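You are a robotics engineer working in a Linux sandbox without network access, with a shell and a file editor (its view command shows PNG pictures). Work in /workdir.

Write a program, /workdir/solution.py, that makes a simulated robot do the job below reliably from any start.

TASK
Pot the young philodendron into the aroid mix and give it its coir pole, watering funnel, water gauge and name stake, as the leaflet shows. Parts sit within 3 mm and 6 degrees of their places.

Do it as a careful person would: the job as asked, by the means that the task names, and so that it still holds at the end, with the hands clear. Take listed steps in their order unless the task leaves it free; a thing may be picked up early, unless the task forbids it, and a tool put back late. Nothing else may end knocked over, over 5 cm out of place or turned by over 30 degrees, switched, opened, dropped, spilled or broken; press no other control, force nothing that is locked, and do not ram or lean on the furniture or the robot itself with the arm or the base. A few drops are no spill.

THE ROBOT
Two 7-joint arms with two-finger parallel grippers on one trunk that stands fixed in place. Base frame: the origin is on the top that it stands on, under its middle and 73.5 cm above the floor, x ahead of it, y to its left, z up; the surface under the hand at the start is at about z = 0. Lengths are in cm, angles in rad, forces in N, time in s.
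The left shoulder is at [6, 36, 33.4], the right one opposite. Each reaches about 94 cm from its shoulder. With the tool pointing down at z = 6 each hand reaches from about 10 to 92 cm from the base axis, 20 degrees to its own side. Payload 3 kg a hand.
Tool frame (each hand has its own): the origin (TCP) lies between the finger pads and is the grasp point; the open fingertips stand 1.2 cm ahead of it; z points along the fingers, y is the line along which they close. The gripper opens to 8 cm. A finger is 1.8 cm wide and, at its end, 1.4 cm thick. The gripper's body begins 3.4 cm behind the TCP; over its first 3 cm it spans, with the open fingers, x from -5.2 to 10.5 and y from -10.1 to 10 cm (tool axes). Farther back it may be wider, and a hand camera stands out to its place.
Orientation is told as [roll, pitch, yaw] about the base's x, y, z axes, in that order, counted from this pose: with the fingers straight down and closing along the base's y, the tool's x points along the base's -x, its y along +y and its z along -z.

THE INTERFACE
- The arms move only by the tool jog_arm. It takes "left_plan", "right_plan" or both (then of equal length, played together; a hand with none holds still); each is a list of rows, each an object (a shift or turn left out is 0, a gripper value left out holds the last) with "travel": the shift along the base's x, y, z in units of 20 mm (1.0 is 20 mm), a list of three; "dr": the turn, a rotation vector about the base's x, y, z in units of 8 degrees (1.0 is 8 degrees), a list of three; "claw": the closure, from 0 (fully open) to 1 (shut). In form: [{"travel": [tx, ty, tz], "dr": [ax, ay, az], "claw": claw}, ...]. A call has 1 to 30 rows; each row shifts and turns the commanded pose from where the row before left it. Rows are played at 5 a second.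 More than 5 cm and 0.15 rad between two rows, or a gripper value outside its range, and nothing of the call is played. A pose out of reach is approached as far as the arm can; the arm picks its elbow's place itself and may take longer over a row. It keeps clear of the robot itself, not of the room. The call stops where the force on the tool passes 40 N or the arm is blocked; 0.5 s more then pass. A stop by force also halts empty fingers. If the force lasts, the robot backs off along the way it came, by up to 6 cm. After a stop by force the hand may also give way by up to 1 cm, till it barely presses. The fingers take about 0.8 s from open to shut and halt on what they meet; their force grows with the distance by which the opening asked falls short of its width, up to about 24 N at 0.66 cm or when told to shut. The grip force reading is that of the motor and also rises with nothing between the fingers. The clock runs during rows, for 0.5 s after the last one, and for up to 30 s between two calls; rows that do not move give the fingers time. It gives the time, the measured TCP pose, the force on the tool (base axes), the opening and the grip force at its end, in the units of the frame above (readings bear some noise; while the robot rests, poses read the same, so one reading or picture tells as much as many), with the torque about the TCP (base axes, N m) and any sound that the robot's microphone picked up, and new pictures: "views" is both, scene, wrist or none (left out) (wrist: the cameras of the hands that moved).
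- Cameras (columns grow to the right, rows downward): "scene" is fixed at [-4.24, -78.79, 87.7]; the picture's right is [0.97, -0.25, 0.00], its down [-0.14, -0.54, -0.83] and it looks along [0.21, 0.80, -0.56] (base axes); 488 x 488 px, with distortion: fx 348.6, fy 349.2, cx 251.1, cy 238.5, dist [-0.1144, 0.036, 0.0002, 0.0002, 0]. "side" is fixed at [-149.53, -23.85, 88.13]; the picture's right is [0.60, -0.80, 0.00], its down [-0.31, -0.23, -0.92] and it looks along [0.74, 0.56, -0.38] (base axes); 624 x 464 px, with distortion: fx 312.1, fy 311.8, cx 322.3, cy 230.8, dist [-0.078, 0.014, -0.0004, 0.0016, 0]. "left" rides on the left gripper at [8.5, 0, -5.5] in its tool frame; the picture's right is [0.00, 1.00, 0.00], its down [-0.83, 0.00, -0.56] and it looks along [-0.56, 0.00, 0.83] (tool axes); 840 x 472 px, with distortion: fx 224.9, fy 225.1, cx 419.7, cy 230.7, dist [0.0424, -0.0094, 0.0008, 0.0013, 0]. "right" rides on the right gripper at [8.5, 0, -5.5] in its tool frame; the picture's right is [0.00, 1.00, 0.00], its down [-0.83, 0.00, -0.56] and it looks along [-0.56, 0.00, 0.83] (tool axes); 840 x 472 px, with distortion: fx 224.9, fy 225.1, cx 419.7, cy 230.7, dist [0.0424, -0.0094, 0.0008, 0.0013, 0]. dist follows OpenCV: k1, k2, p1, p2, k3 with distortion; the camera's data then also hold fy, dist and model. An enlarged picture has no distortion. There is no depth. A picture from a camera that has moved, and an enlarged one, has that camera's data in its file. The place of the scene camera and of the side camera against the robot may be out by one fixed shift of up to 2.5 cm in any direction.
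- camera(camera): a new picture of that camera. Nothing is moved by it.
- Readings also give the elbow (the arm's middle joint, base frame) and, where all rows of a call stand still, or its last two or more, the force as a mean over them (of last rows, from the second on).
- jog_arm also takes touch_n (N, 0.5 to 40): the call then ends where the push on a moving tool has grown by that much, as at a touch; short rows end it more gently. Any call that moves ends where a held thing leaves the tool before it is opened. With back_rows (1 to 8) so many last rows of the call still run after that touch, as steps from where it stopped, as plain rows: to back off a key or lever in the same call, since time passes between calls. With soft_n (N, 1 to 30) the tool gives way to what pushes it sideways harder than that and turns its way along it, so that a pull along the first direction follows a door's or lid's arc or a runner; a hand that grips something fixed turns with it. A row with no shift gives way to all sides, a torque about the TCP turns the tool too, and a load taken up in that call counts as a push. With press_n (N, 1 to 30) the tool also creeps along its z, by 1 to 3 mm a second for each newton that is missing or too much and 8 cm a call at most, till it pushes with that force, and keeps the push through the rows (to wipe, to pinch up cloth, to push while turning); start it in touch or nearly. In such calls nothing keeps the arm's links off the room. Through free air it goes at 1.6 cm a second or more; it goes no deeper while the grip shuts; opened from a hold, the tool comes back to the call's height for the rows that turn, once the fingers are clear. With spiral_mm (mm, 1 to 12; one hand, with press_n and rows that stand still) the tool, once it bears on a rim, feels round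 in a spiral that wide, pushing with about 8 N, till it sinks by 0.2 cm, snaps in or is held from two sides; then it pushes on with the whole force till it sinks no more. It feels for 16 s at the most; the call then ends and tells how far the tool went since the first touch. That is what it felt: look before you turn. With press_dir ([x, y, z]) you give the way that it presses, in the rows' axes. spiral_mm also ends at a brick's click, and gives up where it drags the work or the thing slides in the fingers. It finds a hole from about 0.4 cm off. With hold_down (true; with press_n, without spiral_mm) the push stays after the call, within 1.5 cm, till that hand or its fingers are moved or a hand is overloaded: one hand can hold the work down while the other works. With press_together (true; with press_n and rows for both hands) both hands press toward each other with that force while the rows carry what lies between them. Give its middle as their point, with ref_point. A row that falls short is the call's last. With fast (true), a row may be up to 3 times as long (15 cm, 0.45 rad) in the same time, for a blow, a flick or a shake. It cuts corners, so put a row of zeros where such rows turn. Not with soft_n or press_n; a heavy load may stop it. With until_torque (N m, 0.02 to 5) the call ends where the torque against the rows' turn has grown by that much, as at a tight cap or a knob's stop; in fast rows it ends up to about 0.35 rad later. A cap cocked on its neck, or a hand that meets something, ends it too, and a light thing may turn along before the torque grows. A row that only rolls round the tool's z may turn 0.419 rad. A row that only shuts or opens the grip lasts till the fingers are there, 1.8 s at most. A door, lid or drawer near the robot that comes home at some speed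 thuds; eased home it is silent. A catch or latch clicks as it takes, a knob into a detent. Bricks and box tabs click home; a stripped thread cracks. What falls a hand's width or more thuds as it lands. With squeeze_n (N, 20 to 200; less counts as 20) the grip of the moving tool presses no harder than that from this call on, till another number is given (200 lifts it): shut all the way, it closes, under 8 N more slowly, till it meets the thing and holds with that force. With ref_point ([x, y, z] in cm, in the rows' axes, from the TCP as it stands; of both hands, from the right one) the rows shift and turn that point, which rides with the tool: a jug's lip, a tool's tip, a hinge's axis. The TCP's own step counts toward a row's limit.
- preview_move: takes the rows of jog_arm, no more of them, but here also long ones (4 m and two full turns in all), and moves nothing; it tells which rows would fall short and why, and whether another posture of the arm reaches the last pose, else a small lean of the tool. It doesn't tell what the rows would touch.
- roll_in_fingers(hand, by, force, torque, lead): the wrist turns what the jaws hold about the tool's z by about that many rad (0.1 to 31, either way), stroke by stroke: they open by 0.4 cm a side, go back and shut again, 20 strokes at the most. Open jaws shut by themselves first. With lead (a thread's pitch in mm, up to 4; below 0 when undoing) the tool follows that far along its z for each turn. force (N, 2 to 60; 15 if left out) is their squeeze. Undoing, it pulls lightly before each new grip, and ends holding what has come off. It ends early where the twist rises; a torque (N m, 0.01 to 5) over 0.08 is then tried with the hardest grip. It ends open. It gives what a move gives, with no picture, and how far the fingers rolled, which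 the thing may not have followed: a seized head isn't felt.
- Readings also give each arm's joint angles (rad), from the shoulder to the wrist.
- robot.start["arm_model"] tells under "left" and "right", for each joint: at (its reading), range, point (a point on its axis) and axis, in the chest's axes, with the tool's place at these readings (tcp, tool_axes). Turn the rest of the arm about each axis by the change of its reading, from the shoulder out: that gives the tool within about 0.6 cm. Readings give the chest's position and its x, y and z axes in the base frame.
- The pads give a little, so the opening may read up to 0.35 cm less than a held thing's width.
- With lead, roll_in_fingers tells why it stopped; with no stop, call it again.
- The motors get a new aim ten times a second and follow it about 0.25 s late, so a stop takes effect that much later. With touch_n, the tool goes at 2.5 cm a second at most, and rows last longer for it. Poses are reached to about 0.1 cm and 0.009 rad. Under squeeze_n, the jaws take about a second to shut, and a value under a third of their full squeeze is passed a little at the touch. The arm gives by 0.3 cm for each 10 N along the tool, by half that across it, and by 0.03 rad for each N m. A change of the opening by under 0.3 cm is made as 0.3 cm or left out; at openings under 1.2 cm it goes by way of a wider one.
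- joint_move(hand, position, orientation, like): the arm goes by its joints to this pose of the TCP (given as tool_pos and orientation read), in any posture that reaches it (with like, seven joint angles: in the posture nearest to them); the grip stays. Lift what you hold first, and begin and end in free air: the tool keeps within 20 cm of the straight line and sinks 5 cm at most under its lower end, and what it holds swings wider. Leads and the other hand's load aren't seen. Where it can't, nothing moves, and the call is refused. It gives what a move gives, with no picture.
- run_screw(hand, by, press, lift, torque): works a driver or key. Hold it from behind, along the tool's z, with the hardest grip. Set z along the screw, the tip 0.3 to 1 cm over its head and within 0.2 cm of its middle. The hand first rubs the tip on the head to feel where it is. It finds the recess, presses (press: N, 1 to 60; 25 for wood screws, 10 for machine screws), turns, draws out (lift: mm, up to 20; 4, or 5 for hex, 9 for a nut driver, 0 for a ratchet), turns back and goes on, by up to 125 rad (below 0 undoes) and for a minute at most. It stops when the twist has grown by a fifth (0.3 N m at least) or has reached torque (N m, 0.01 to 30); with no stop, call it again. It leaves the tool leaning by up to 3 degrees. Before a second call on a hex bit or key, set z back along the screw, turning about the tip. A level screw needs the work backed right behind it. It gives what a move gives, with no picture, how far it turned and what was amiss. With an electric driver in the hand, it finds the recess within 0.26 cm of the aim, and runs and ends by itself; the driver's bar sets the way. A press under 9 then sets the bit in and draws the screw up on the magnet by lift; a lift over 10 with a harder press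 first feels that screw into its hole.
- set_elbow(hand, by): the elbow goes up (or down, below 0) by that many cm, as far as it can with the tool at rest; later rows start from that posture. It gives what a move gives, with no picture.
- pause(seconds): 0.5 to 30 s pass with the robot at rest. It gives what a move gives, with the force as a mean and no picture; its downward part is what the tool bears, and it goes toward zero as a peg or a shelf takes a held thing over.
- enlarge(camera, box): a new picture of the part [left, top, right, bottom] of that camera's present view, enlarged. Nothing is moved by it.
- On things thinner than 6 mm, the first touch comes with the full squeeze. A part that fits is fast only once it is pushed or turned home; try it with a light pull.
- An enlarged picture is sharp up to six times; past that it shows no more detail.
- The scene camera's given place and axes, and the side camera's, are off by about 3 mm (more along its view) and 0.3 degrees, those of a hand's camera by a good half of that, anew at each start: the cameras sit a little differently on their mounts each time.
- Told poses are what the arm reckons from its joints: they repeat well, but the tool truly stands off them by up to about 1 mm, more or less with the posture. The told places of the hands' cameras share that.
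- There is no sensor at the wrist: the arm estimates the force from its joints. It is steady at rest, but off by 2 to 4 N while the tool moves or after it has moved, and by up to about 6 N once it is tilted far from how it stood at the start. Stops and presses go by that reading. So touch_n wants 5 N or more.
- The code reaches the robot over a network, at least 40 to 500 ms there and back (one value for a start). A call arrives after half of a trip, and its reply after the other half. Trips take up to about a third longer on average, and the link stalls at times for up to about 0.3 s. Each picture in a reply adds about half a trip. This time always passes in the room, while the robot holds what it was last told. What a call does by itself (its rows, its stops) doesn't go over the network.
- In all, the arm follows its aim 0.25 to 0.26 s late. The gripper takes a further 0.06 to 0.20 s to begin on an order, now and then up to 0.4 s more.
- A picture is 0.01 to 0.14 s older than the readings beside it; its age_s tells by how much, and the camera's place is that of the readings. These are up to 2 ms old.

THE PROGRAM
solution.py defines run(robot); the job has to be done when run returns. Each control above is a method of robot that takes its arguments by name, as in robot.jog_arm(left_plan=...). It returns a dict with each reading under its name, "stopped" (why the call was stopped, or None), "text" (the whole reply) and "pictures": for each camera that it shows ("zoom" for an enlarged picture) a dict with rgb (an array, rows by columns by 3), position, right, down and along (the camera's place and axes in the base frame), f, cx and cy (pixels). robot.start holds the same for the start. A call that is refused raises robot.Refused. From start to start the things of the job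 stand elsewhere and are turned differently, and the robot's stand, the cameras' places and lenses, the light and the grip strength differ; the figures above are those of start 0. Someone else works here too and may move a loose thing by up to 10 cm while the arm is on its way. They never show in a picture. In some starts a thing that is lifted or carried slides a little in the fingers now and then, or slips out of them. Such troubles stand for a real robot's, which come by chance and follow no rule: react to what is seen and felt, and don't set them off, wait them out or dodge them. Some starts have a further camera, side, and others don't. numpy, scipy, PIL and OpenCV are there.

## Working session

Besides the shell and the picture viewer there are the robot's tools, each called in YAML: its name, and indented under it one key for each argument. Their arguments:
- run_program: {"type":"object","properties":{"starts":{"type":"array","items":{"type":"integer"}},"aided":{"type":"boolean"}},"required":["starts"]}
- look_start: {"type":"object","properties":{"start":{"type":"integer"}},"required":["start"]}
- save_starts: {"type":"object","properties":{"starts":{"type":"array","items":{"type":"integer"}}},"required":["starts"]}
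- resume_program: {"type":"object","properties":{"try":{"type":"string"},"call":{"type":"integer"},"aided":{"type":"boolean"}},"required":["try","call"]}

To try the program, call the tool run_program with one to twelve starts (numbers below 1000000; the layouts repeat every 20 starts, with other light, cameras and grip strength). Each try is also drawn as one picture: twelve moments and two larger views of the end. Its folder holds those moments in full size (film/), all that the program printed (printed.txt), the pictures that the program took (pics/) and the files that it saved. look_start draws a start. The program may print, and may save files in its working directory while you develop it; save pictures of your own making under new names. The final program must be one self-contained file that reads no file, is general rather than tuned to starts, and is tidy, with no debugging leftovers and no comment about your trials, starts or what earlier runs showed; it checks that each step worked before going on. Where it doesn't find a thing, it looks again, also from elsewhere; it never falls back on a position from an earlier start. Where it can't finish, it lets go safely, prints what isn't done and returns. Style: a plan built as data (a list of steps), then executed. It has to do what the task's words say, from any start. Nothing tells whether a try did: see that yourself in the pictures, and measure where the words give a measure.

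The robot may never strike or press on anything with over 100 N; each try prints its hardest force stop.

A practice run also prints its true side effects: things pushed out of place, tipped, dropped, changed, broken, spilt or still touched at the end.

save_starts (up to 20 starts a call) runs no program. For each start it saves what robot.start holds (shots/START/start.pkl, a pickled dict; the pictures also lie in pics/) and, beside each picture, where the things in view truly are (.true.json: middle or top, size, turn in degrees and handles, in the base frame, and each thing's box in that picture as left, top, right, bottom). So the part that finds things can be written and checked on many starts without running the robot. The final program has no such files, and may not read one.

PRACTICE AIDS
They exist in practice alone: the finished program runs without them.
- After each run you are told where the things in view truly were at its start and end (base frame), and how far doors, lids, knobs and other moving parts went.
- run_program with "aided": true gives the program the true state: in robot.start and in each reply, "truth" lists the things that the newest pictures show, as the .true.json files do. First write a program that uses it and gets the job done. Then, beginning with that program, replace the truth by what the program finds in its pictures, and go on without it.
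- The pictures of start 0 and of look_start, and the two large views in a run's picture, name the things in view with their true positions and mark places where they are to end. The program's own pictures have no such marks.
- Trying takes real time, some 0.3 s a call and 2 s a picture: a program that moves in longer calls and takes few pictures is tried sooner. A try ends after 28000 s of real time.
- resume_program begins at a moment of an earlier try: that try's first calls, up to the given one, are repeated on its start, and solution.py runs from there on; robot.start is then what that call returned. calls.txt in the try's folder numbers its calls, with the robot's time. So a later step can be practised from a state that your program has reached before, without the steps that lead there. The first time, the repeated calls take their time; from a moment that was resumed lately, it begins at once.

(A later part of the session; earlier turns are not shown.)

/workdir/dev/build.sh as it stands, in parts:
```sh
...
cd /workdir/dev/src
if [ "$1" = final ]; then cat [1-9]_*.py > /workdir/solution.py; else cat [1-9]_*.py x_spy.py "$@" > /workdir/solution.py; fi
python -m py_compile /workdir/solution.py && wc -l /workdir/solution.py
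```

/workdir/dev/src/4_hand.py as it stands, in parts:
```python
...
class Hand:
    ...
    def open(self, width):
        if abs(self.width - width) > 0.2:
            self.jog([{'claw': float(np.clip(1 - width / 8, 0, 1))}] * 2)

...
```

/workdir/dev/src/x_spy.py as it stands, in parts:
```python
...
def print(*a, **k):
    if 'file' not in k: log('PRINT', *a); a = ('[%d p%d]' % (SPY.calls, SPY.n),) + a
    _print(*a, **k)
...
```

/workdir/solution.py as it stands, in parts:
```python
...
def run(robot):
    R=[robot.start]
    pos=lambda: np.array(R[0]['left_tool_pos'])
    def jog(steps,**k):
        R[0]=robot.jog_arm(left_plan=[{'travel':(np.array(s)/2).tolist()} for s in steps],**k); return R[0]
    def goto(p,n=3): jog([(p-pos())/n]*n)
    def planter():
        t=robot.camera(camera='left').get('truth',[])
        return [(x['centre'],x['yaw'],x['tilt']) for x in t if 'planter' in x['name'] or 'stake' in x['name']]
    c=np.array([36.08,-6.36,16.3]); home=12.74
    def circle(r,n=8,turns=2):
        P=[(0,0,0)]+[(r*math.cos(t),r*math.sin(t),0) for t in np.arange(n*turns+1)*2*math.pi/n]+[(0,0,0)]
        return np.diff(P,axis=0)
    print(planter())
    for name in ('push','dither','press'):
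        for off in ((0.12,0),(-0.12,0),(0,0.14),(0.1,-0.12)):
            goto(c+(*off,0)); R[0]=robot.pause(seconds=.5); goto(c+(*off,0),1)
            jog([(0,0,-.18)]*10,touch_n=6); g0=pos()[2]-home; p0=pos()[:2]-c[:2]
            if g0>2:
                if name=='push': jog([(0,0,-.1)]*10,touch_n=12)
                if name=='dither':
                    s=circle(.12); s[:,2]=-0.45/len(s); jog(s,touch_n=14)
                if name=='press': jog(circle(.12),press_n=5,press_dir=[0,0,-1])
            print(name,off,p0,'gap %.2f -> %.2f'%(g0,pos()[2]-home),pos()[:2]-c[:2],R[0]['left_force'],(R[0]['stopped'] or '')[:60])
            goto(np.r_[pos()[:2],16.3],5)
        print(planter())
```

resume_program:
  try: "runs/024_start1"
  call: 118
  aided: true

```text
start 1: the program ran to its end; ended at 298 s after 73 calls; force stops 0; side effects: pole label is still touched; picture: runs/025_start1/film.png
truly, at the start (base frame, cm): young philodendron middle [31.9, 11.8, 8.5], turned 131.0 degrees; coir pole section middle [50.7, -14.9, 5.4], turned 141.0 degrees; coir pole section middle [48.8, -35.4, 5.4], turned 96.0 degrees; coir pole section middle [47.9, -27.5, 5.4], turned -80.0 degrees; watering funnel middle [29.8, -46.4, 3.3], turned -129.0 degrees; water gauge middle [42.0, 25.0, 4.8], turned -133.0 degrees; bamboo name stake middle [43.1, 18.5, 4.9], turned -90.0 degrees; leaflet middle [65.6, -12.7, 13.3], turned -88.0 degrees; glazed planter middle [35.0, -11.5, 6.4], turned -90.0 degrees; work board middle [36.2, -11.5, 1.8], turned -90.0 degrees
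truly, at the end (base frame, cm): young philodendron middle [30.0, -11.2, 14.1], turned -90.0 degrees; coir pole section middle [50.7, -14.9, 5.4], turned 141.0 degrees; coir pole section middle [48.8, -35.4, 5.4], turned 96.0 degrees; coir pole section middle [47.9, -27.5, 5.4], turned -80.0 degrees; watering funnel middle [29.8, -46.4, 3.3], turned -129.0 degrees; water gauge middle [36.5, -16.3, 10.6], turned 152.0 degrees; bamboo name stake middle [36.3, -6.9, 13.8], turned -90.0 degrees; glazed planter middle [34.9, -11.5, 6.4], turned -90.0 degrees; work board middle [36.2, -11.5, 1.8], turned -90.0 degrees; leaflet middle [65.6, -12.7, 13.3], turned -88.0 degrees
[([36.2, -6.7, 13.7], -90.0, 0), ([35.0, -11.5, 6.4], -90.0, 0)]
push (0.12, 0) [ 0.13 -0.02] gap 2.80 -> 2.73 [ 0.12 -0.06] [-6.2, -0.8, 5.0] stopped in row 5 (left hand): the force on the tool changed 
push (-0.12, 0) [-0.04 -0.02] gap 1.67 -> 1.67 [-0.04 -0.02] [-2.2, -1.5, 7.3] 
push (0, 0.14) [0.03 0.05] gap 2.78 -> 1.79 [-0.01  0.12] [-2.8, -3.5, 5.5] 
push (0.1, -0.12) [ 0.12 -0.16] gap 2.88 -> 2.85 [ 0.16 -0.13] [-5.9, 1.0, 6.6] stopped in row 6 (left hand): the force on the tool changed 
[([36.3, -7.0, 13.8], -90.0, 0), ([34.9, -11.5, 6.4], -90.0, 0)]
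dither (0.12, 0) [0.07 0.05] gap 2.73 -> 2.39 [0.09 0.01] [-5.8, -0.4, 5.8] 
dither (-0.12, 0) [-0.1  -0.06] gap 2.80 -> 2.40 [-0.14 -0.03] [-4.6, 0.8, 6.0] 
dither (0, 0.14) [-0.02  0.08] gap 1.76 -> 1.76 [-0.02  0.08] [-4.2, -3.4, 7.8] 
dither (0.1, -0.12) [ 0.05 -0.08] gap 2.82 -> 2.48 [ 0.03 -0.08] [-5.3, 1.4, 5.8] 
[([36.2, -6.8, 13.7], -90.0, 0), ([34.9, -11.5, 6.4], -90.0, 0)]
press (0.12, 0) [0.06 0.01] gap 2.78 -> 2.92 [ 0.11 -0.03] [-5.3, 0.5, 5.9] 
press (-0.12, 0) [-0.14  0.03] gap 1.81 -> 1.81 [-0.14  0.03] [-3.4, -1.6, 7.0] 
press (0, 0.14) [0.05 0.06] gap 2.78 -> 3.10 [0.04 0.14] [-5.6, -1.1, 5.9] 
press (0.1, -0.12) [ 0.05 -0.12] gap 2.77 -> 3.08 [ 0.12 -0.16] [-5.7, 0.0, 4.0] 
[([36.3, -6.9, 13.8], -90.0, 0), ([34.9, -11.5, 6.4], -90.0, 0)]
```

```bash
cd /workdir; python - <<'EOF'
s=open('solution.py').read()
a=s.index("    for name in")
s=s[:a]+'''    c=np.array([36.02,-6.33,16.3])
    for r,turns,down in ((.12,2,.45),(.2,3,.5)):
        for off in ((0.15,0),(-0.15,0),(0,0.2),(0,-.2),(0.25,0),(-0.25,0),(.18,.18),(-.18,-.18),(.4,0)):
            goto(c+(*off,0)); R[0]=robot.pause(seconds=.5); goto(c+(*off,0),1)
            jog([(0,0,-.18)]*10,touch_n=6); g0=pos()[2]-home; p0=pos()[:2]-c[:2]
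            if g0>2:
                s=circle(r,8,turns); s[:,2]=-down/len(s); jog(s,touch_n=12)
                g1=pos()[2]-home; st=(R[0]['stopped'] or '')[11:17]
                jog([(0,0,-.18)]*5,touch_n=6)
                print(r,off,p0,'gap %.2f -> %.2f -> %.2f'%(g0,g1,pos()[2]-home),pos()[:2]-c[:2],st)
            else: print(r,off,p0,'in')
            goto(np.r_[pos()[:2],16.3],5)
        goto(c); print(planter())
'''
open('solution.py','w').write(s)
EOF
```

```text
(no output)
```

resume_program:
  try: "runs/024_start1"
  call: 118
  aided: true

```text
start 1: the program ran to its end; ended at 385 s after 119 calls; force stops 0; side effects: pole label is still touched; picture: runs/026_start1/film.png
truly, at the start (base frame, cm): young philodendron middle [31.9, 11.8, 8.5], turned 131.0 degrees; coir pole section middle [50.7, -14.9, 5.4], turned 141.0 degrees; coir pole section middle [48.8, -35.4, 5.4], turned 96.0 degrees; coir pole section middle [47.9, -27.5, 5.4], turned -80.0 degrees; watering funnel middle [29.8, -46.4, 3.3], turned -129.0 degrees; water gauge middle [42.0, 25.0, 4.8], turned -133.0 degrees; bamboo name stake middle [43.1, 18.5, 4.9], turned -90.0 degrees; leaflet middle [65.6, -12.7, 13.3], turned -88.0 degrees; glazed planter middle [35.0, -11.5, 6.4], turned -90.0 degrees; work board middle [36.2, -11.5, 1.8], turned -90.0 degrees
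truly, at the end (base frame, cm): young philodendron middle [30.1, -11.2, 14.1], turned -90.0 degrees; coir pole section middle [50.7, -14.9, 5.4], turned 141.0 degrees; coir pole section middle [48.8, -35.4, 5.4], turned 96.0 degrees; coir pole section middle [47.9, -27.5, 5.4], turned -80.0 degrees; watering funnel middle [29.8, -46.4, 3.3], turned -129.0 degrees; water gauge middle [36.5, -16.3, 10.6], turned 151.0 degrees; bamboo name stake middle [36.0, -6.7, 14.8], turned -91.0 degrees; glazed planter middle [35.0, -11.5, 6.4], turned -90.0 degrees; work board middle [36.2, -11.5, 1.8], turned -90.0 degrees; leaflet middle [65.6, -12.7, 13.3], turned -88.0 degrees
[([36.2, -6.7, 13.7], -90.0, 0), ([35.0, -11.5, 6.4], -90.0, 0)]
0.12 (0.15, 0) [ 0.16 -0.05] gap 2.78 -> 2.47 -> 1.53 [0.12 0.  ] 
0.12 (-0.15, 0) [-0.14 -0.02] gap 2.89 -> 2.53 -> 1.66 [-0.07  0.01] 
0.12 (0, 0.2) [0.04 0.1 ] gap 2.76 -> 2.43 -> 1.51 [0.05 0.18] 
0.12 (0, -0.2) [ 0.03 -0.24] gap 2.85 -> 2.83 -> 2.79 [ 0.08 -0.27] 
0.12 (0.25, 0) [0.25 0.02] gap 2.78 -> 2.75 -> 2.62 [ 0.29 -0.04] 
0.12 (-0.25, 0) [-0.3   0.08] gap 2.62 -> 2.60 -> 2.61 [-0.21  0.02] 
0.12 (0.18, 0.18) [0.17 0.2 ] gap 2.57 -> 2.19 -> 1.37 [0.19 0.19] 
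0.12 (-0.18, -0.18) [-0.22 -0.19] gap 2.60 -> 2.58 -> 2.56 [-0.11 -0.18] 
0.12 (0.4, 0) [0.39 0.03] gap 2.58 -> 2.54 -> 2.49 [0.38 0.  ] 
[([36.1, -6.8, 14.3], -91.0, 0), ([35.0, -11.4, 6.4], -90.0, 0)]
0.2 (0.15, 0) [0.17 0.03] gap 2.20 -> 1.65 -> 0.81 [0.15 0.01] 
0.2 (-0.15, 0) [-0.15 -0.03] gap 2.33 -> 2.27 -> 2.27 [-0.08 -0.07] row 25
0.2 (0, 0.2) [0.04 0.22] gap 2.26 -> 2.08 -> 2.01 [0.04 0.19] 
0.2 (0, -0.2) [-0.02 -0.22] in
0.2 (0.25, 0) [0.24 0.03] in
0.2 (-0.25, 0) [-0.24 -0.02] in
0.2 (0.18, 0.18) [0.17 0.17] in
0.2 (-0.18, -0.18) [-0.2  -0.13] in
0.2 (0.4, 0) [ 0.46 -0.05] in
[([36.0, -6.7, 14.7], -91.0, 3), ([35.0, -11.5, 6.4], -90.0, 0)]
```

```bash
cd /workdir; ls; ls dev dev/src; cat dev/build.sh; wc -l dev/src/*.py
```

```text
__pycache__
dev
pics
runs
shots
solution.py
start0
view
dev:
L
base.py
build.sh
cal.pkl
cal_old.pkl
col.pkl
d2.py
data.py
ed.py
fake.py
geo.py
joint.py
layouts.pkl
m0.npy
mont.py
src
t_blocks.py
t_cal.py
t_col.py
t_col2.py
t_det.py
t_f.py
t_hand.py
t_hand2.py
t_hand3.py
t_held.py
t_ik.py
t_joint1.py
t_joint2.py
t_mount.py
t_pad.py
t_pad2.py
t_pad3.py
t_par.py
t_parts.py
t_ph.py
t_place.py
t_plan.py
t_rec.py
t_s2.py
t_self.py
t_sight.py
t_stakeface.py
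t_stem.py
t_stk.py
t_stk2.py
t_stk3.py
t_sure.py
t_sure2.py
t_surv.py
t_tmp.py

dev/src:
1_geometry.py
2_shapes.py
3_vision.py
4_hand.py
5_bench.py
6_scout.py
7_job.py
old
x_cfg.py
x_drop.py
x_exp.py
x_spy.py
#!/bin/bash
cd /workdir/dev/src
if [ "$1" = final ]; then cat [1-9]_*.py > /workdir/solution.py; else cat [1-9]_*.py x_spy.py "$@" > /workdir/solution.py; fi
python -m py_compile /workdir/solution.py && wc -l /workdir/solution.py
   95 dev/src/1_geometry.py
  231 dev/src/2_shapes.py
  337 dev/src/3_vision.py
  240 dev/src/4_hand.py
  210 dev/src/5_bench.py
  214 dev/src/6_scout.py
  191 dev/src/7_job.py
    4 dev/src/x_cfg.py
   36 dev/src/x_drop.py
   14 dev/src/x_exp.py
   90 dev/src/x_spy.py
 1662 total
```

```bash
cd /workdir; cat dev/src/1_geometry.py dev/src/2_shapes.py
```

```text
"""Pots a young philodendron and fits its water gauge, name stake, coir pole and funnel.

Lengths are in cm and angles in rad. A pose is a 4 x 4 matrix; a stance is the tool's
[x, y, z, roll, pitch, yaw], with the yaw counted on past half a turn as the wrist does.
"""
import copy
import itertools
import math
from collections import deque, namedtuple

import cv2
import numpy as np
from scipy.spatial.transform import Rotation

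DEG = math.pi / 180
FINGERS_DOWN = np.diag([-1.0, 1.0, -1.0, 1.0])


class Trouble(Exception):
    """A try at a step did not work out."""


class Hopeless(Exception):
    """The job can't be finished."""


# ---------------------------------------------------------------- geometry

def pose(x=0.0, y=0.0, z=0.0, roll=0.0, pitch=0.0, yaw=0.0):
    matrix = np.eye(4)
    matrix[:3, :3] = Rotation.from_euler('xyz', [roll, pitch, yaw]).as_matrix()
    matrix[:3, 3] = x, y, z
    return matrix


def nudge(step):
    """The pose of a shift and a rotation vector."""
    matrix = np.eye(4)
    matrix[:3, :3] = cv2.Rodrigues(np.array(step[3:], float))[0]
    matrix[:3, 3] = step[:3]
    return matrix


def inverse(matrix):
    return np.linalg.inv(matrix)


def moved(matrix, points):
    """Points carried by a pose, or by each of a stack of poses."""
    return points @ np.swapaxes(matrix[..., :3, :3], -1, -2) + matrix[..., None, :3, 3]


def tilt(matrix):
    return math.acos(np.clip(matrix[2, 2], -1, 1))


def heading(matrix):
    return math.atan2(matrix[1, 0] - matrix[0, 1], matrix[0, 0] + matrix[1, 1])


def wrapped(angle, around=0.0):
    return (angle - around + math.pi) % math.tau - math.pi + around


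def apart(a, b):
    return float(np.linalg.norm(a[:3, 3] - b[:3, 3]))


def tool_poses(stances):
    stances = np.atleast_2d(stances)
    matrices = np.tile(np.eye(4), (len(stances), 1, 1))
    matrices[:, :3, :3] = Rotation.from_euler('xyz', stances[:, 3:]).as_matrix()
    matrices[:, :3, 3] = stances[:, :3]
    return matrices @ FINGERS_DOWN


def gulf(a, b):
    """The largest difference between two stances, a turn counted at 10 cm from its axis."""
    return (np.abs(a - b) * (1, 1, 1, 10, 10, 10)).max()


def raised(stance, by):
    return stance + np.array([0, 0, by, 0, 0, 0])


def backed(stance, by):
    """The stance drawn back along the fingers."""
    return stance - np.r_[by * tool_poses(stance)[0, :3, 2], 0, 0, 0]


def lattice(low, high, spacing):
    """Points on the faces of a box."""
    axes = [np.linspace(a, b, max(2, math.ceil((b - a) / spacing) + 1)) for a, b in zip(low, high)]
    points = np.stack(np.meshgrid(*axes), -1).reshape(-1, 3)
    return points[(np.isclose(points, low) | np.isclose(points, high)).any(1)]


# ---------------------------------------------------------------- the things

Piece = namedtuple('Piece', 'colour points bulk sharp', defaults=(True,))

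# A grip: the point held, how far ahead of the TCP it lies, the tool's headings and its liked, least
# and most pitch (degrees, in the thing's axes), the opening to come and go with, the width held,
# and how far the thing twists between the pads as it is lifted.
Grip = namedtuple('Grip', 'point ahead headings pitches opening release width twist', defaults=(0,))

ANY_HEADING = tuple(range(0, 360, 15))


class Shape:
    """A thing as convex pieces, with z up from its foot.

    Its mark is a colour and a radius to spot it by. Falls are the headings it can tip over to, each with
    the angle it comes to rest at, and rescues are the grips for then. Blur is the least slide between
    the fingers that a picture can tell. A hollow thing goes over a peg.
    """

    def __init__(self, name, pieces, mark=None, grips=(), falls=(), rescues=(), blur=0.1,
                 is_round=False, is_soft=False, is_hollow=False):
        self.name, self.pieces, self.mark, self.blur = name, pieces, mark, blur
        self.grips, self.falls, self.rescues = grips, falls, rescues
        self.is_round, self.is_soft, self.is_hollow = is_round, is_soft, is_hollow
        self.points = np.concatenate([piece.points for piece in pieces])
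        self.middle = (self.points.min(0) + self.points.max(0)) / 2

    def above(self, height):
        """The shape without what lies under a height."""
        pieces = [piece._replace(points=np.maximum(piece.points, (-99, -99, height)))
                  for piece in self.pieces if piece.points[:, 2].max() > height]
        return Shape(self.name, pieces, self.mark, is_round=self.is_round)

    def skin(self):
        halves = [np.split(piece.points, 2) for piece in self.pieces]
        return np.concatenate([np.linspace(*pair, 7).reshape(-1, 3) for pair in halves])


def drum(colour, low, high, radius, top_radius=None, at=(0.0, 0.0)):
    """An upright cylinder or cone; a disc where low and high are the same."""
    top_radius = top_radius or radius
    turn = np.linspace(0, math.tau, 48 if radius > 3 else 32, endpoint=False)
    rings = [np.stack([at[0] + r * np.cos(turn), at[1] + r * np.sin(turn), np.full(len(turn), h)], 1)
             for h, r in sorted({(low, radius), (high, top_radius)})]
    bulk = [(*at, low + (high - low) * t, radius + (top_radius - radius) * t)
            for t in np.linspace(0, 1, math.ceil((high - low) / 2) + 1)]
    return Piece(colour, np.concatenate(rings), np.array(bulk))


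def block(colour, low, high, size, at=(0.0, 0.0)):
    corners = np.array([(at[0] + sx * size[0] / 2, at[1] + sy * size[1] / 2, h)
                        for h in sorted({low, high}) for sx in (-1, 1) for sy in (-1, 1)])
    bulk = np.unique(lattice(corners.min(0), corners.max(0), 2.0), axis=0)
    return Piece(colour, corners, np.c_[bulk, np.full(len(bulk), 0.2)])


def stalk(start, end, radius):
    ring = drum('stalk', 0, 0, radius).points[::4]
    bulk = np.c_[np.linspace(start, end, 4), np.full(4, radius)]
    return Piece('stalk', np.r_[ring + start, ring + end], bulk)


def leaf(base, tip, side, arch):
    along = np.linspace(0, 1, 12)[:, None] ** 1.3
    rib = base + along * np.subtract(tip, base) + np.sin(math.pi * along) * arch
    half = np.abs(np.sin(math.pi * along ** 0.61)) ** 0.85 * side
    rim = np.concatenate([rib + half, (rib - half)[1:-1]])
    return Piece('leaf', rim, np.c_[rim[1::2], np.full(len(rim[1::2]), 0.3)])


SOIL_HEIGHT = 8.53
BOARD_THICKNESS = 0.9

PLANTER = Shape('planter', (
    drum('glaze', 0, 9.08, 6.5, 7.5)._replace(sharp=False),
    drum('rim', 9.08, 9.08, 7.5),
    drum('soil', 9.1, 9.1, 6.98),
    drum('hole', 8.5, 8.5, 2.31, at=(0, -3.1)),
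    drum('white', SOIL_HEIGHT, SOIL_HEIGHT, 0.96, at=(4.8, 1.6)),
    drum('hole', SOIL_HEIGHT, SOIL_HEIGHT, 0.61, at=(4.8, 1.6)),
    block('white', SOIL_HEIGHT, SOIL_HEIGHT, (1.73, 0.95), at=(-4.7, 1.2)),
    block('hole', SOIL_HEIGHT, SOIL_HEIGHT, (1.21, 0.46), at=(-4.7, 1.2)),
    drum('green', 8.5, 8.93, 2.0, at=(0, 3.4)),
    drum('green', 8.93, 10.85, 0.7, at=(0, 3.4)),
), ('soil', 5.0))

PLANT = Shape('philodendron', (
    drum('pot', 0, 4.74, 1.97, 2.38),
    drum('soil', 4.74, 4.74, 2.24),
    stalk((0.03, -0.25, 4.6), (-0.04, -0.1, 9.63), 0.32),
    leaf((-0.01, -1.69, 9.4), (-1.05, -5.8, 9.86), (1.64, -0.56, 0.06), (-0.27, -0.07, 0.04)),
    leaf((1.24, -0.92, 10.47), (4.65, -3.28, 10.91), (0.89, 1.37, 0.01), (0.24, -0.11, 0.34)),
    leaf((-1.23, -0.62, 10.88), (-5.38, -1.94, 12.36), (0.46, -1.65, 0.02), (-0.12, 0.1, 0.55)),
    leaf((0.13, -0.34, 12.73), (0.62, -3.57, 15.13), (1.27, 0.19, 0.07), (-0.06, 0.02, 0.44)),
), ('leaf', 2.5), (
    Grip((0.25, -1.5, 13.7), 0, (282,), (10, -5, 20), 4.4, 4.0, 2.6, -5.5),
    Grip((0.25, -1.5, 13.7), 0, (102,), (-10, -20, 5), 4.4, 4.0, 2.6, -5.5),
    Grip((0.25, -1.5, 13.7), 0, (282, 102), (10, -50, 50), 4.4, 4.0, 2.6, -5.5),
), falls=((0, 75), (45, 82), (90, 88), (135, 82), (180, 70), (225, 65), (270, 66), (315, 68)), rescues=(
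    Grip((0, -0.17, 7.0), 0, tuple(range(50, 135, 8)), (55, 40, 70), 3.0, 3.0, 0.6),
    Grip((0, 0, 3.6), 0, ANY_HEADING, (65, -105, 105), 7.4, 6.6, 4.6),
), is_soft=True)

GAUGE = Shape('water gauge', (
    drum('white', 0, 2.66, 0.59),
    drum('white', 2.66, 3.47, 1.01),
    drum('clear', 3.47, 7.5, 0.81),
    drum('red', 4.26, 4.87, 0.5),
), ('red', 0.5), (
    Grip((0, 0, 6.4), 0, ANY_HEADING, (10, -50, 55), 4.0, 3.0, 1.6),
), falls=((0, 93),), rescues=(
    Grip((0, 0, 5.5), 0, ANY_HEADING, (70, -105, 105), 3.6, 3.0, 1.6),
), is_round=True)

STAKE = Shape('name stake', (
    block('bamboo', 0, 5.0, (1.2, 0.42)),
    block('bamboo', 5.0, 7.1, (3.5, 0.42)),
), ('bamboo', 1.0), (
    Grip((-0.45, 0, 6.2), 0, (0, 180), (20, -55, 60), 2.4, 1.6, 0.42),
), falls=((0, 76), (90, 90)), rescues=(
    Grip((-0.5, 0, 6.0), 0, (0, 180), (-35, -105, 105), 3.0, 1.6, 0.42),
    Grip((0, 0, 6.05), 0, (90, 270), (70, -105, 105), 5.4, 4.8, 3.6),
), blur=0.35)

POLE = Shape('pole section', (
    drum('coir', 0, 6.95, 2.15),
    drum('clay', 6.95, 6.95, 2.14),
    drum('green', 6.95, 8.86, 0.7),
), ('coir', 2.0), (
    Grip((0, 0, 5.9), 0, ANY_HEADING, (10, -55, 55), 6.8, 5.6, 4.2),
), falls=((0, 90),), rescues=(
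    Grip((0, 0, 5.0), 0, ANY_HEADING, (70, -105, 105), 6.8, 5.6, 4.2),
), is_round=True, is_hollow=True)

FUNNEL = Shape('funnel', (
    drum('hole', 0, 0, 0.75),
    drum('green', 0, 2.45, 1.58),
    drum('green', 2.45, 4.79, 1.6, 2.58),
    drum('shade', 4.79, 4.79, 2.26),
), ('green', 2.0), (
    Grip((0, 0, 1.85), 0, ANY_HEADING, (0, -5, 5), 7.4, 7.0, 3.2),
    Grip((0, 0, 4.7), 0.35, ANY_HEADING, (15, -50, 50), 7.6, 6.6, 5.15),
), falls=((0, 78), (0, 180)), rescues=(
    Grip((0, 0, 4.6), 0, ANY_HEADING, (60, -105, 105), 7.6, 6.6, 5.15),
    Grip((0, 0, 1.2), 0, ANY_HEADING, (130, 115, 145), 5.6, 5.0, 3.2),
), is_round=True, is_hollow=True)

HOLDER = Shape('stake holder', (block('wood', 0, 2.55, (5.0, 3.0)),), ('wood', 1.5))
REST = Shape('drilled block', (block('wood', 0, 2.55, (4.0, 4.0)), drum('hole', 2.55, 2.55, 0.7)), ('wood', 1.5))
BOARD = Shape('board', (block('board', 0, 0, (88.0, 32.5)),))
PLANTER_TOP = Shape('planter top', PLANTER.pieces[1:2])
IN_HOLDER = pose(z=0.4)
HOLDER_DEPTH = 2.15


class Seat(namedtuple('Seat', 'base offset depth')):
    """A place on another thing, and how deep a part goes in or on there."""

    @property
    def at(self):
        return self.base.at @ self.offset


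class Thing:
    """A shape, the pose of its foot and, if it has one, its seat."""

    def __init__(self, shape, at, seat=None):
        self.shape, self.at, self.seat = shape, at, seat

    @property
    def points(self):
        return moved(self.at, self.shape.points)

    @property
    def middle(self):
        return moved(self.at, self.shape.middle[None])[0]

    @property
    def is_sunk(self):
        """Whether it sits in a hole or over a peg."""
        return self.seat is not None and self.seat.depth > 0

    @property
    def showing(self):
        """The shape without what is sunk in its seat."""
        return self.shape.above(self.seat.depth) if self.is_sunk and not self.shape.is_hollow else self.shape

    @property
    def fallen(self):
        return tilt(self.at) > 10 * DEG

    def misfit(self):
        """How far the thing is off its seat, where 1 is the most that is let pass."""
        off = inverse(self.seat.at) @ self.at
        shift = moved(off, self.shape.middle[None])[0] - self.shape.middle
        turn = 0 if self.shape.is_round else abs(heading(off))
        return max(math.hypot(*shift[:2]) / 0.45, abs(shift[2]) / 0.35, tilt(off) / (5 * DEG), turn / (4 * DEG))

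    def hides(self, other, eye):
        """Whether this thing would be in front, where it and another show at the same spot."""
        if self.seat and self.seat.base is other:
            return True
        if other.seat and other.seat.base is self:
            return False
        return np.linalg.norm(self.middle - eye) < np.linalg.norm(other.middle - eye)

    def columns(self):
        """Rows of x, y, top and radius: what a hand coming from above has to miss."""
        bulk = np.concatenate([piece.bulk for piece in self.shape.pieces])
        points = moved(self.at, bulk[:, :3])
        points[:, 2] += bulk[:, 3] * math.sin(tilt(self.at))
        return np.c_[points, bulk[:, 3]]


# ---------------------------------------------------------------- the plan

# A step: the part, what it goes on, its place in that thing's axes, and how deep it goes in or on.
Step = namedtuple('Step', 'part shape base offset depth')

PLAN = (
    Step('philodendron', PLANT, 'planter', pose(0, -3.12, 5.6), 2.9),
    Step('water gauge', GAUGE, 'planter', pose(4.8, 1.6, 5.8), 2.75),
    Step('name stake', STAKE, 'planter', pose(-4.7, 1.2, 5.6), 2.95),
    Step('first pole section', POLE, 'planter', pose(0, 3.4, 9.0), 2.0),
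    Step('second pole section', POLE, 'first pole section', pose(z=7.0), 2.0),
    Step('third pole section', POLE, 'second pole section', pose(z=7.0), 2.0),
    Step('funnel', FUNNEL, 'third pole section', pose(z=7.0), 2.0),
)
```

```bash
cd /workdir; cat dev/src/3_vision.py
```

```text
# ---------------------------------------------------------------- seeing

# Logs of red / green, blue / green and brightness, each against the board's; then their spreads.
COLOURS = {
    'board': (0.00, -0.01, -0.10, 0.012, 0.025, 0.35),
    'table': (0.26, -0.24, -0.15, 0.02, 0.03, 0.30),
    'wood': (0.255, -0.185, -0.20, 0.025, 0.04, 0.38),
    'bamboo': (0.205, -0.24, -0.15, 0.03, 0.06, 0.38),
    'white': (0.07, 0.08, 0.05, 0.028, 0.03, 0.38),
    'clear': (0.04, 0.06, -0.20, 0.04, 0.03, 0.25),
    'red': (0.59, 0.05, -0.42, 0.18, 0.05, 0.30),
    'coir': (0.29, -0.18, -1.10, 0.05, 0.07, 0.32),
    'clay': (0.38, -0.16, -0.96, 0.045, 0.05, 0.36),
    'pot': (0.21, -0.045, -1.05, 0.07, 0.06, 0.42),
    'soil': (0.26, -0.02, -0.95, 0.10, 0.075, 0.45),
    'hole': (0.17, 0.03, -1.60, 0.08, 0.12, 0.60),
    'leaf': (-0.50, -0.73, -1.05, 0.16, 0.30, 0.38),
    'stalk': (-0.16, -0.56, -1.27, 0.07, 0.15, 0.30),
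    'green': (-0.30, -0.19, -0.87, 0.085, 0.07, 0.40),
    'shade': (-0.43, -0.26, -1.40, 0.12, 0.08, 0.35),
    'rim': (-0.42, 0.16, -0.27, 0.085, 0.03, 0.25),
    'glaze': (-0.19, 0.02, -0.58, 0.07, 0.03, 0.28),
}
UNSEEN = 0.2


def camera_pose(picture):
    matrix = np.eye(4)
    matrix[:3, :3] = np.stack([picture['right'], picture['down'], picture['along']], 1)
    matrix[:3, 3] = picture['position']
    return matrix


def fill(canvas, pixels, value):
    """Paints the convex hull of some pixels and gives the indices of its corners."""
    pixels = np.clip(pixels, -4000, 4000).astype(np.float32)
    corners = cv2.convexHull(pixels, returnPoints=False)[:, 0]
    cv2.fillConvexPoly(canvas, np.round(pixels[corners] * 16).astype(np.int32), value, shift=4)
    return corners


class View:
    """An enlarged picture from a hand's camera."""

    def __init__(self, picture, hand):
        self.hand = hand
        self.camera = hand.tool @ hand.lens
        self.focal = picture['f']
        self.centre = np.array([picture['cx'], picture['cy']])
        self.rgb = picture['rgb'].astype(np.float32)
        self.likenesses = {}
        self.hidden = np.zeros(self.rgb.shape[:2], np.uint8)
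        for low, high in hand_boxes(hand.width)[:5]:
            corners = lattice(np.maximum(low, (-9, -99, -6)), high, 99)
            fill(self.hidden, self.pixels(moved(inverse(hand.lens), corners)), 1)
        self.hidden = cv2.dilate(self.hidden, np.ones((5, 5), np.uint8), iterations=1 + int(self.focal / 300))

    def pixels(self, points):
        """Where points given in the camera's axes show."""
        return points[..., :2] / np.maximum(points[..., 2:], 0.5) * self.focal + self.centre

    def cover(self, things):
        """This view without the part that these things take up."""
        view = copy.copy(self)
        view.likenesses = {}
        for thing in things:
            seen = inverse(self.camera) @ thing.at
            mask = np.zeros_like(self.hidden)
            for piece in thing.showing.pieces:
                points = moved(seen, piece.points)
                if points[:, 2].min() > 1:
                    fill(mask, self.pixels(points), 1)
            view.hidden = view.hidden | cv2.dilate(mask, np.ones((7, 7), np.uint8))
        return view

    def shows(self, points):
        """The share of some points that is in the picture and not hidden."""
        pixels = np.round(self.pixels(moved(inverse(self.camera), points))).astype(int)
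        pixels = pixels[((pixels >= 0) & (pixels < self.hidden.shape[::-1])).all(1)]
        return (self.hidden[pixels[:, 1], pixels[:, 0]] == 0).sum() / len(points)

    def learn_board_colour(self, top):
        """Takes the middle of what is grey-green among some points as the board's colour, if enough of it shows."""
        top = moved(inverse(self.camera), top)
        within = np.zeros_like(self.hidden)
        if (top[:, 2] > 3).any():
            fill(within, self.pixels(top[top[:, 2] > 3]), 1)
        logs = np.log(cv2.GaussianBlur(self.rgb, (0, 0), 2.0) + 5)[within > self.hidden][::4]
        tint = logs[:, (0, 2)] - logs[:, 1:2]
        middle, wide = np.array([-0.04, -0.16]), np.array([0.11, 0.14])
        for _ in range(3):
            near = (np.abs(tint - middle) < wide).all(1)
            if near.sum() < 6000:
                return
            middle, wide = np.median(tint[near], axis=0), np.array([0.03, 0.05])
        self.hand.board_colour = np.median(logs[near], axis=0)

    def paint(self, shape, seen, corner=(0, 0), size=None, shrink=1):
        """A map of which piece shows where (counted from 1), and each piece's outline."""
        eye = inverse(seen)[2, 3]
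        order = sorted(range(len(shape.pieces)), key=lambda i: (
            shape.pieces[i].colour != 'clear', i if shape.pieces[i].points[-1, 2] < eye else 99 - i))
        labels = np.zeros(self.hidden.shape if size is None else size[::-1], np.uint8)
        outlines = {}
        for i in order:
            points = shape.pieces[i].points
            pixels = (self.pixels(moved(seen, points)) + 0.5) / shrink - 0.5 - corner
            outlines[i] = points[fill(labels, pixels, i + 1)]
        return labels, outlines

    def ray(self, pixel, height):
        """The point at a height that shows at a pixel."""
        way = self.camera[:3, :3] @ np.r_[(pixel - self.centre) / self.focal, 1]
        return self.camera[:3, 3] + way * (height - self.camera[2, 3]) / min(way[2], -0.05)

    def likeness(self, colour, shrink):
        """For each pixel of the shrunk picture, how well the colour explains it, from 0 to 1."""
        if shrink not in self.likenesses:
            small = cv2.resize(cv2.GaussianBlur(self.rgb, (0, 0), 1.0), None, fx=1 / shrink, fy=1 / shrink,
                               interpolation=cv2.INTER_AREA)
            logs = np.log(small + 5) - self.hand.board_colour
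            tint = np.dstack([logs[..., 0] - logs[..., 1], logs[..., 2] - logs[..., 1], logs.mean(2)])
            odds = np.array([-np.log(model[3:]).sum() - 4 * np.log1p((((tint - model[:3]) / model[3:]) ** 2).sum(2) / 5)
                             for model in COLOURS.values()])
            maps = np.exp(0.4 * (odds - odds.max(0))).astype(np.float32)
            maps[:, cv2.resize(self.hidden, small.shape[1::-1], interpolation=cv2.INTER_NEAREST) > 0] = UNSEEN
            self.likenesses[shrink] = dict(zip(COLOURS, maps))
        return self.likenesses[shrink][colour]

    def spots(self, colour, radius, level):
        """Pixels at the middle of patches of a colour that are about that wide, the clearest first."""
        size = radius * self.focal / (self.camera[2, 3] - level - 3)
        shrink = 2 if size < 20 else 4
        likeness = self.likeness(colour, shrink)
        near, far = (cv2.GaussianBlur(likeness, (0, 0), k * size / shrink) for k in (0.6, 2.0))
        patch = near - far
        window = np.ones((2 * int(size / shrink) + 1,) * 2, np.uint8)
        rows, columns = np.nonzero((patch == cv2.dilate(patch, window)) & (patch > 0.1))
        order = np.argsort(-patch[rows, columns])
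        return np.c_[columns, rows][order] * shrink + (shrink - 1) / 2

    def match(self, shape, at, slack):
        """How well the colours show a shape within slack (cm) of a pose, and where they show it best."""
        seen = inverse(self.camera) @ at
        points = moved(seen, shape.points)
        if points[:, 2].min() < 1.5:
            return 0.0, at
        scale = self.focal / points[:, 2].mean()
        pixels = self.pixels(points)
        shrink = 2 if np.ptp(pixels, axis=0).max() < 200 else 4
        band, play = max(2, round(0.5 * scale / shrink)), math.ceil(slack * scale / shrink)
        limit = np.array(self.hidden.shape[::-1])
        if (pixels.max(0) < 0).any() or (pixels.min(0) > limit).any():
            return 0.0, at
        pixels = np.clip(pixels, -limit, 2 * limit)
        corner = np.floor(pixels.min(0) / shrink).astype(int) - band - 1
        size = np.ceil(pixels.max(0) / shrink).astype(int) + band + 2 - corner
        labels = self.paint(shape, seen, corner, size, shrink)[0]
        around = (cv2.dilate(labels, np.ones((2 * band + 1,) * 2, np.uint8)) > 0) & (labels == 0)
        colours = [piece.colour for piece in shape.pieces]
        crop = np.array([[1, 0, play - corner[0]], [0, 1, play - corner[1]]], float)
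        scores, weights = np.zeros((2 * play + 1,) * 2), 1e-6
        for colour in set(colours):
            inside = np.array([False] + [other == colour for other in colours])[labels]
            if inside.sum() > 3:
                template = (inside / inside.sum() - around / max(1, around.sum())).astype(np.float32)
                part = cv2.warpAffine(self.likeness(colour, shrink), crop, (size + 2 * play).tolist(),
                                      flags=cv2.INTER_NEAREST, borderValue=UNSEEN)
                scores += math.sqrt(inside.sum()) * cv2.matchTemplate(part, template, cv2.TM_CCORR)
                weights += math.sqrt(inside.sum())
        shift = np.array(np.unravel_index(scores.argmax(), scores.shape)[::-1]) - play
        middle = moved(at, shape.middle[None])[0]
        step = self.ray(self.pixels(moved(seen, shape.middle[None])[0]) + shift * shrink, middle[2]) - middle
        return scores.max() / weights, pose(*step) @ at

    def contour(self, shape, seen):
        """Points of the thing on the edges that should show, with their pixels and normals."""
        labels, outlines = self.paint(shape, seen)
        colours = np.array([''] + [piece.colour for piece in shape.pieces])
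        rank = np.zeros(len(colours), int)
        rank[np.array(list(outlines)) + 1] = np.arange(1, len(colours))
        size = np.array(labels.shape[::-1])
        found = []
        for i, corners in outlines.items():
            if not shape.pieces[i].sharp or len(corners) < 3:
                continue
            ring = np.r_[corners, corners[:1]]
            sides = np.diff(self.pixels(moved(seen, ring)), axis=0)
            lengths = np.linalg.norm(sides, axis=1) + 1e-9
            ends = np.cumsum(lengths)
            along = np.linspace(0, ends[-1], int(np.clip(ends[-1] / 5, 24, 150)), endpoint=False) + 0.1
            side = np.minimum(np.searchsorted(ends, along), len(ends) - 1)
            share = 1 - (ends[side] - along) / lengths[side]
            points = ring[side] + share[:, None] * (ring[side + 1] - ring[side])
            pixels = self.pixels(moved(seen, points))
            normals = sides[side][:, ::-1] * (1, -1) / lengths[side, None]
            keep = ((pixels > 4) & (pixels < size - 5)).all(1)
            points, pixels, normals = points[keep], pixels[keep], normals[keep]
            inner, outer = (np.round(pixels + step * normals).astype(int).T[::-1] for step in (-1.5, 2.5))
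            inside, outside = labels[tuple(inner)], labels[tuple(outer)]
            keep = (inside == i + 1) & (rank[outside] < rank[i + 1]) & (colours[outside] != colours[i + 1])
            keep &= self.hidden[tuple(outer)] + self.hidden[tuple(inner)] == 0
            found.append(np.c_[points, pixels, normals][keep])
        return np.split(np.concatenate(found + [np.zeros((0, 7))]), (3, 5), axis=1)

    def edges(self, pixels, normals, reach):
        """How far out along each normal the picture's edge lies, and how clear it is."""
        step = max(0.5, reach / 8)
        across = np.arange(-13, 14) * step
        tangents = normals[:, ::-1] * (1, -1)
        spots = (pixels[:, None, None] + across[:, None, None] * normals[:, None, None]
                 + np.arange(-3, 4)[:, None] * max(1.0, step * 0.7) * tangents[:, None, None])
        spots = spots.reshape(len(pixels), -1, 2).astype(np.float32)
        smooth = cv2.GaussianBlur(self.rgb, (0, 0), max(0.7, step * 0.7))
        profile = cv2.remap(smooth, spots, None, cv2.INTER_LINEAR, borderMode=cv2.BORDER_REPLICATE)
        profile = np.log(profile.reshape(len(pixels), len(across), 7, 3).mean(2) + 25)
        change = sum(weight * (profile[:, 4 + k:23 + k] - profile[:, 4 - k:23 - k])
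                     for k, weight in ((1, 0.3), (2, 0.35), (3, 0.2), (4, 0.1)))
        grey = change.mean(2, keepdims=True)
        strength = np.sqrt(grey[..., 0] ** 2 + 3 * ((change - grey) ** 2).sum(2))
        middle = strength[:, 1:-1]
        peaks = middle * ((middle >= strength[:, :-2]) & (middle >= strength[:, 2:]))
        best = (peaks * np.exp(-0.5 * (across[5:-5] / (0.7 * reach)) ** 2)).argmax(1)
        rows = np.arange(len(pixels))
        before, peak, after = (strength[rows, best + k] for k in range(3))
        offset = across[5 + best] + step * np.clip(0.5 * (after - before) / (2 * peak - before - after + 1e-6), -1, 1)
        clarity = peaks[rows, best]
        return offset, clarity ** 2 / (clarity ** 2 + 0.08 ** 2)


Fit = namedtuple('Fit', 'values support')


def fit_edges(view, shape, seen, values, spread, reach=0.35, rounds=6):
    """Moves a model's outline onto the edges in a picture.

    seen(values) is the pose of the shape in the camera's axes. The values are held near their
    first guess by their spread. Edges are sought within reach (cm), then ever closer.
    """
    first, values, spread = np.array(values, float), np.array(values, float), np.array(spread, float)
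    support = 0.0
    for turn in range(rounds):
        points, pixels, normals = view.contour(shape, seen(values))
        if len(points) < 5:
            return Fit(values, 0.0)
        scale = view.focal / np.median(moved(seen(values), points)[:, 2])
        span = max(4.0, scale * max(0.09, reach * 0.6 ** turn))
        offsets, weights = view.edges(pixels, normals, span)
        trials = [view.pixels(moved(seen(values + 1e-4 * unit), points)) for unit in np.eye(len(values))]
        slopes = np.einsum('knd,nd->nk', (np.array(trials) - pixels) / 1e-4, normals)
        change = np.zeros(len(values))
        for widen in (3, 2, 1.5, 1, 1, 1):
            trust = weights / (1 + (4 * (offsets - slopes @ change) / (span * widen)) ** 2) ** 1.5
            rows = slopes * (4 * trust / span ** 2)[:, None]
            normal = rows.T @ slopes + np.diag(spread ** -2.0)
            change = np.linalg.solve(normal, rows.T @ offsets + (first - values) / spread ** 2)
        values += change
        support = float(trust.mean())
    return Fit(values, support)


def turned(shape, at, turn):
    """A pose turned about the shape's middle by a rotation vector in the base's axes."""
    middle = pose(*moved(at, shape.middle[None])[0])
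    return middle @ nudge([0, 0, 0, *turn]) @ inverse(middle) @ at


def grounded(shape, at, level):
    return pose(z=level - moved(at, shape.points)[:, 2].min()) @ at


def by_score(trials):
    return sorted(trials, key=lambda trial: -trial[0])


def search(view, shape, spot, level, fallen=False):
    """The likeliest poses, with their scores, for a standing or fallen shape whose mark shows at a spot."""
    marked = np.concatenate([piece.points for piece in shape.pieces if piece.colour == shape.mark[0]])
    trials = []
    for side, angle in shape.falls if fallen else [(0, 0)]:
        ring = []
        for yaw in ANY_HEADING if angle % 180 or not shape.is_round else [0]:
            at = grounded(shape, pose(pitch=angle * DEG, yaw=yaw * DEG) @ pose(yaw=-side * DEG), level)
            mark = moved(at, marked).mean(0)
            ring.append(view.match(shape, pose(*(view.ray(spot, mark[2]) - mark)) @ at, 1.0 + shape.mark[1] * 0.6))
        peaks = [trial for i, trial in enumerate(ring) if trial[0] >= max(ring[i - 1][0], ring[i + 1 - len(ring)][0])]
        trials += by_score(peaks)[:3 if fallen else 1]
    axes = np.eye(3) if fallen and shape.is_soft else np.eye(3)[2:] * (fallen or not shape.is_round)
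    for _, at in by_score(trials)[:4]:
        best = view.match(shape, at, 0.8)
        for step in (10, 10, 5, 5, 2.5) if fallen else (7, 3.5):
            for turn in np.r_[axes, -axes] * step * DEG:
                best = by_score([best, view.match(shape, grounded(shape, turned(shape, best[1], turn), level), 0.8)])[0]
        yield best


def locate(view, shape, at, spread, reach=0.35):
    """Refines a pose by the edges; spread is its doubt along and about the base's axes."""
    foot = pose(*at[:3, 3])
    rest = inverse(foot) @ at
    if shape.is_round and tilt(at) < 10 * DEG:
        spread = (*spread[:5], 0)
    fit = fit_edges(view, shape, lambda values: inverse(view.camera) @ foot @ nudge(values) @ rest,
                    np.zeros(6), np.maximum(spread, 1e-4), reach)
    return fit.support, foot @ nudge(fit.values) @ rest


def locate_held(view, shape, at):
    """Refines the pose, in the tool's axes, of a thing that can slide and swing between the pads.

    A soft thing is drawn together between them, which is allowed for and then left out. A thin one
    shows only its edge, which tells nothing of a swing.
    """
    def seen(values):
        return inverse(view.hand.lens) @ np.diag([1, values[6], 1, 1]) @ shifted(values[:6])

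    def shifted(values):
        return plumb @ nudge(values) @ inverse(plumb) @ at

    down = -view.hand.tool[2, :3]
    plumb = pose(pitch=math.atan2(down[0], down[2]))
    squash, spread, kept = 1.0, (0.3, 0.05, 0.3, 0.01, 0.1, 0.01, 1e-4), (1, 0, 1, 0, 1, 0)
    guesses = [(slide, 0) for slide in (0, 0.5, 1, 1.5, 2, 2.5)]
    if shape.is_soft:
        squash, spread = min(1.0, view.hand.width / 2.3), (0.3, 0.15, 0.3, 0.1, 0.12, 0.15, 0.1)
    if view.hand.width < 0.55:
        spread, kept = (0.1, 0.05, 0.3, 0.01, 1e-4, 0.01, 1e-4), (0, 0, 1, 0, 0, 0)
    else:
        guesses += [(slide, swing) for slide, size in ((0, 0.12), (0.5, 0.25), (1.5, 0.15)) for swing in (size, -size)]
    best = fit_edges(view, shape, seen, [0] * 6 + [squash], spread, reach=0.25)
    for slide, swing in guesses:
        fit = fit_edges(view, shape, seen, [0, 0, slide, 0, swing, 0, squash], spread, reach=0.5, rounds=7)
        if fit.support > best.support + 0.04:
            best = fit_edges(view, shape, seen, fit.values, spread, reach=0.25)
    return best.support, shifted(best.values[:6] * kept)
```

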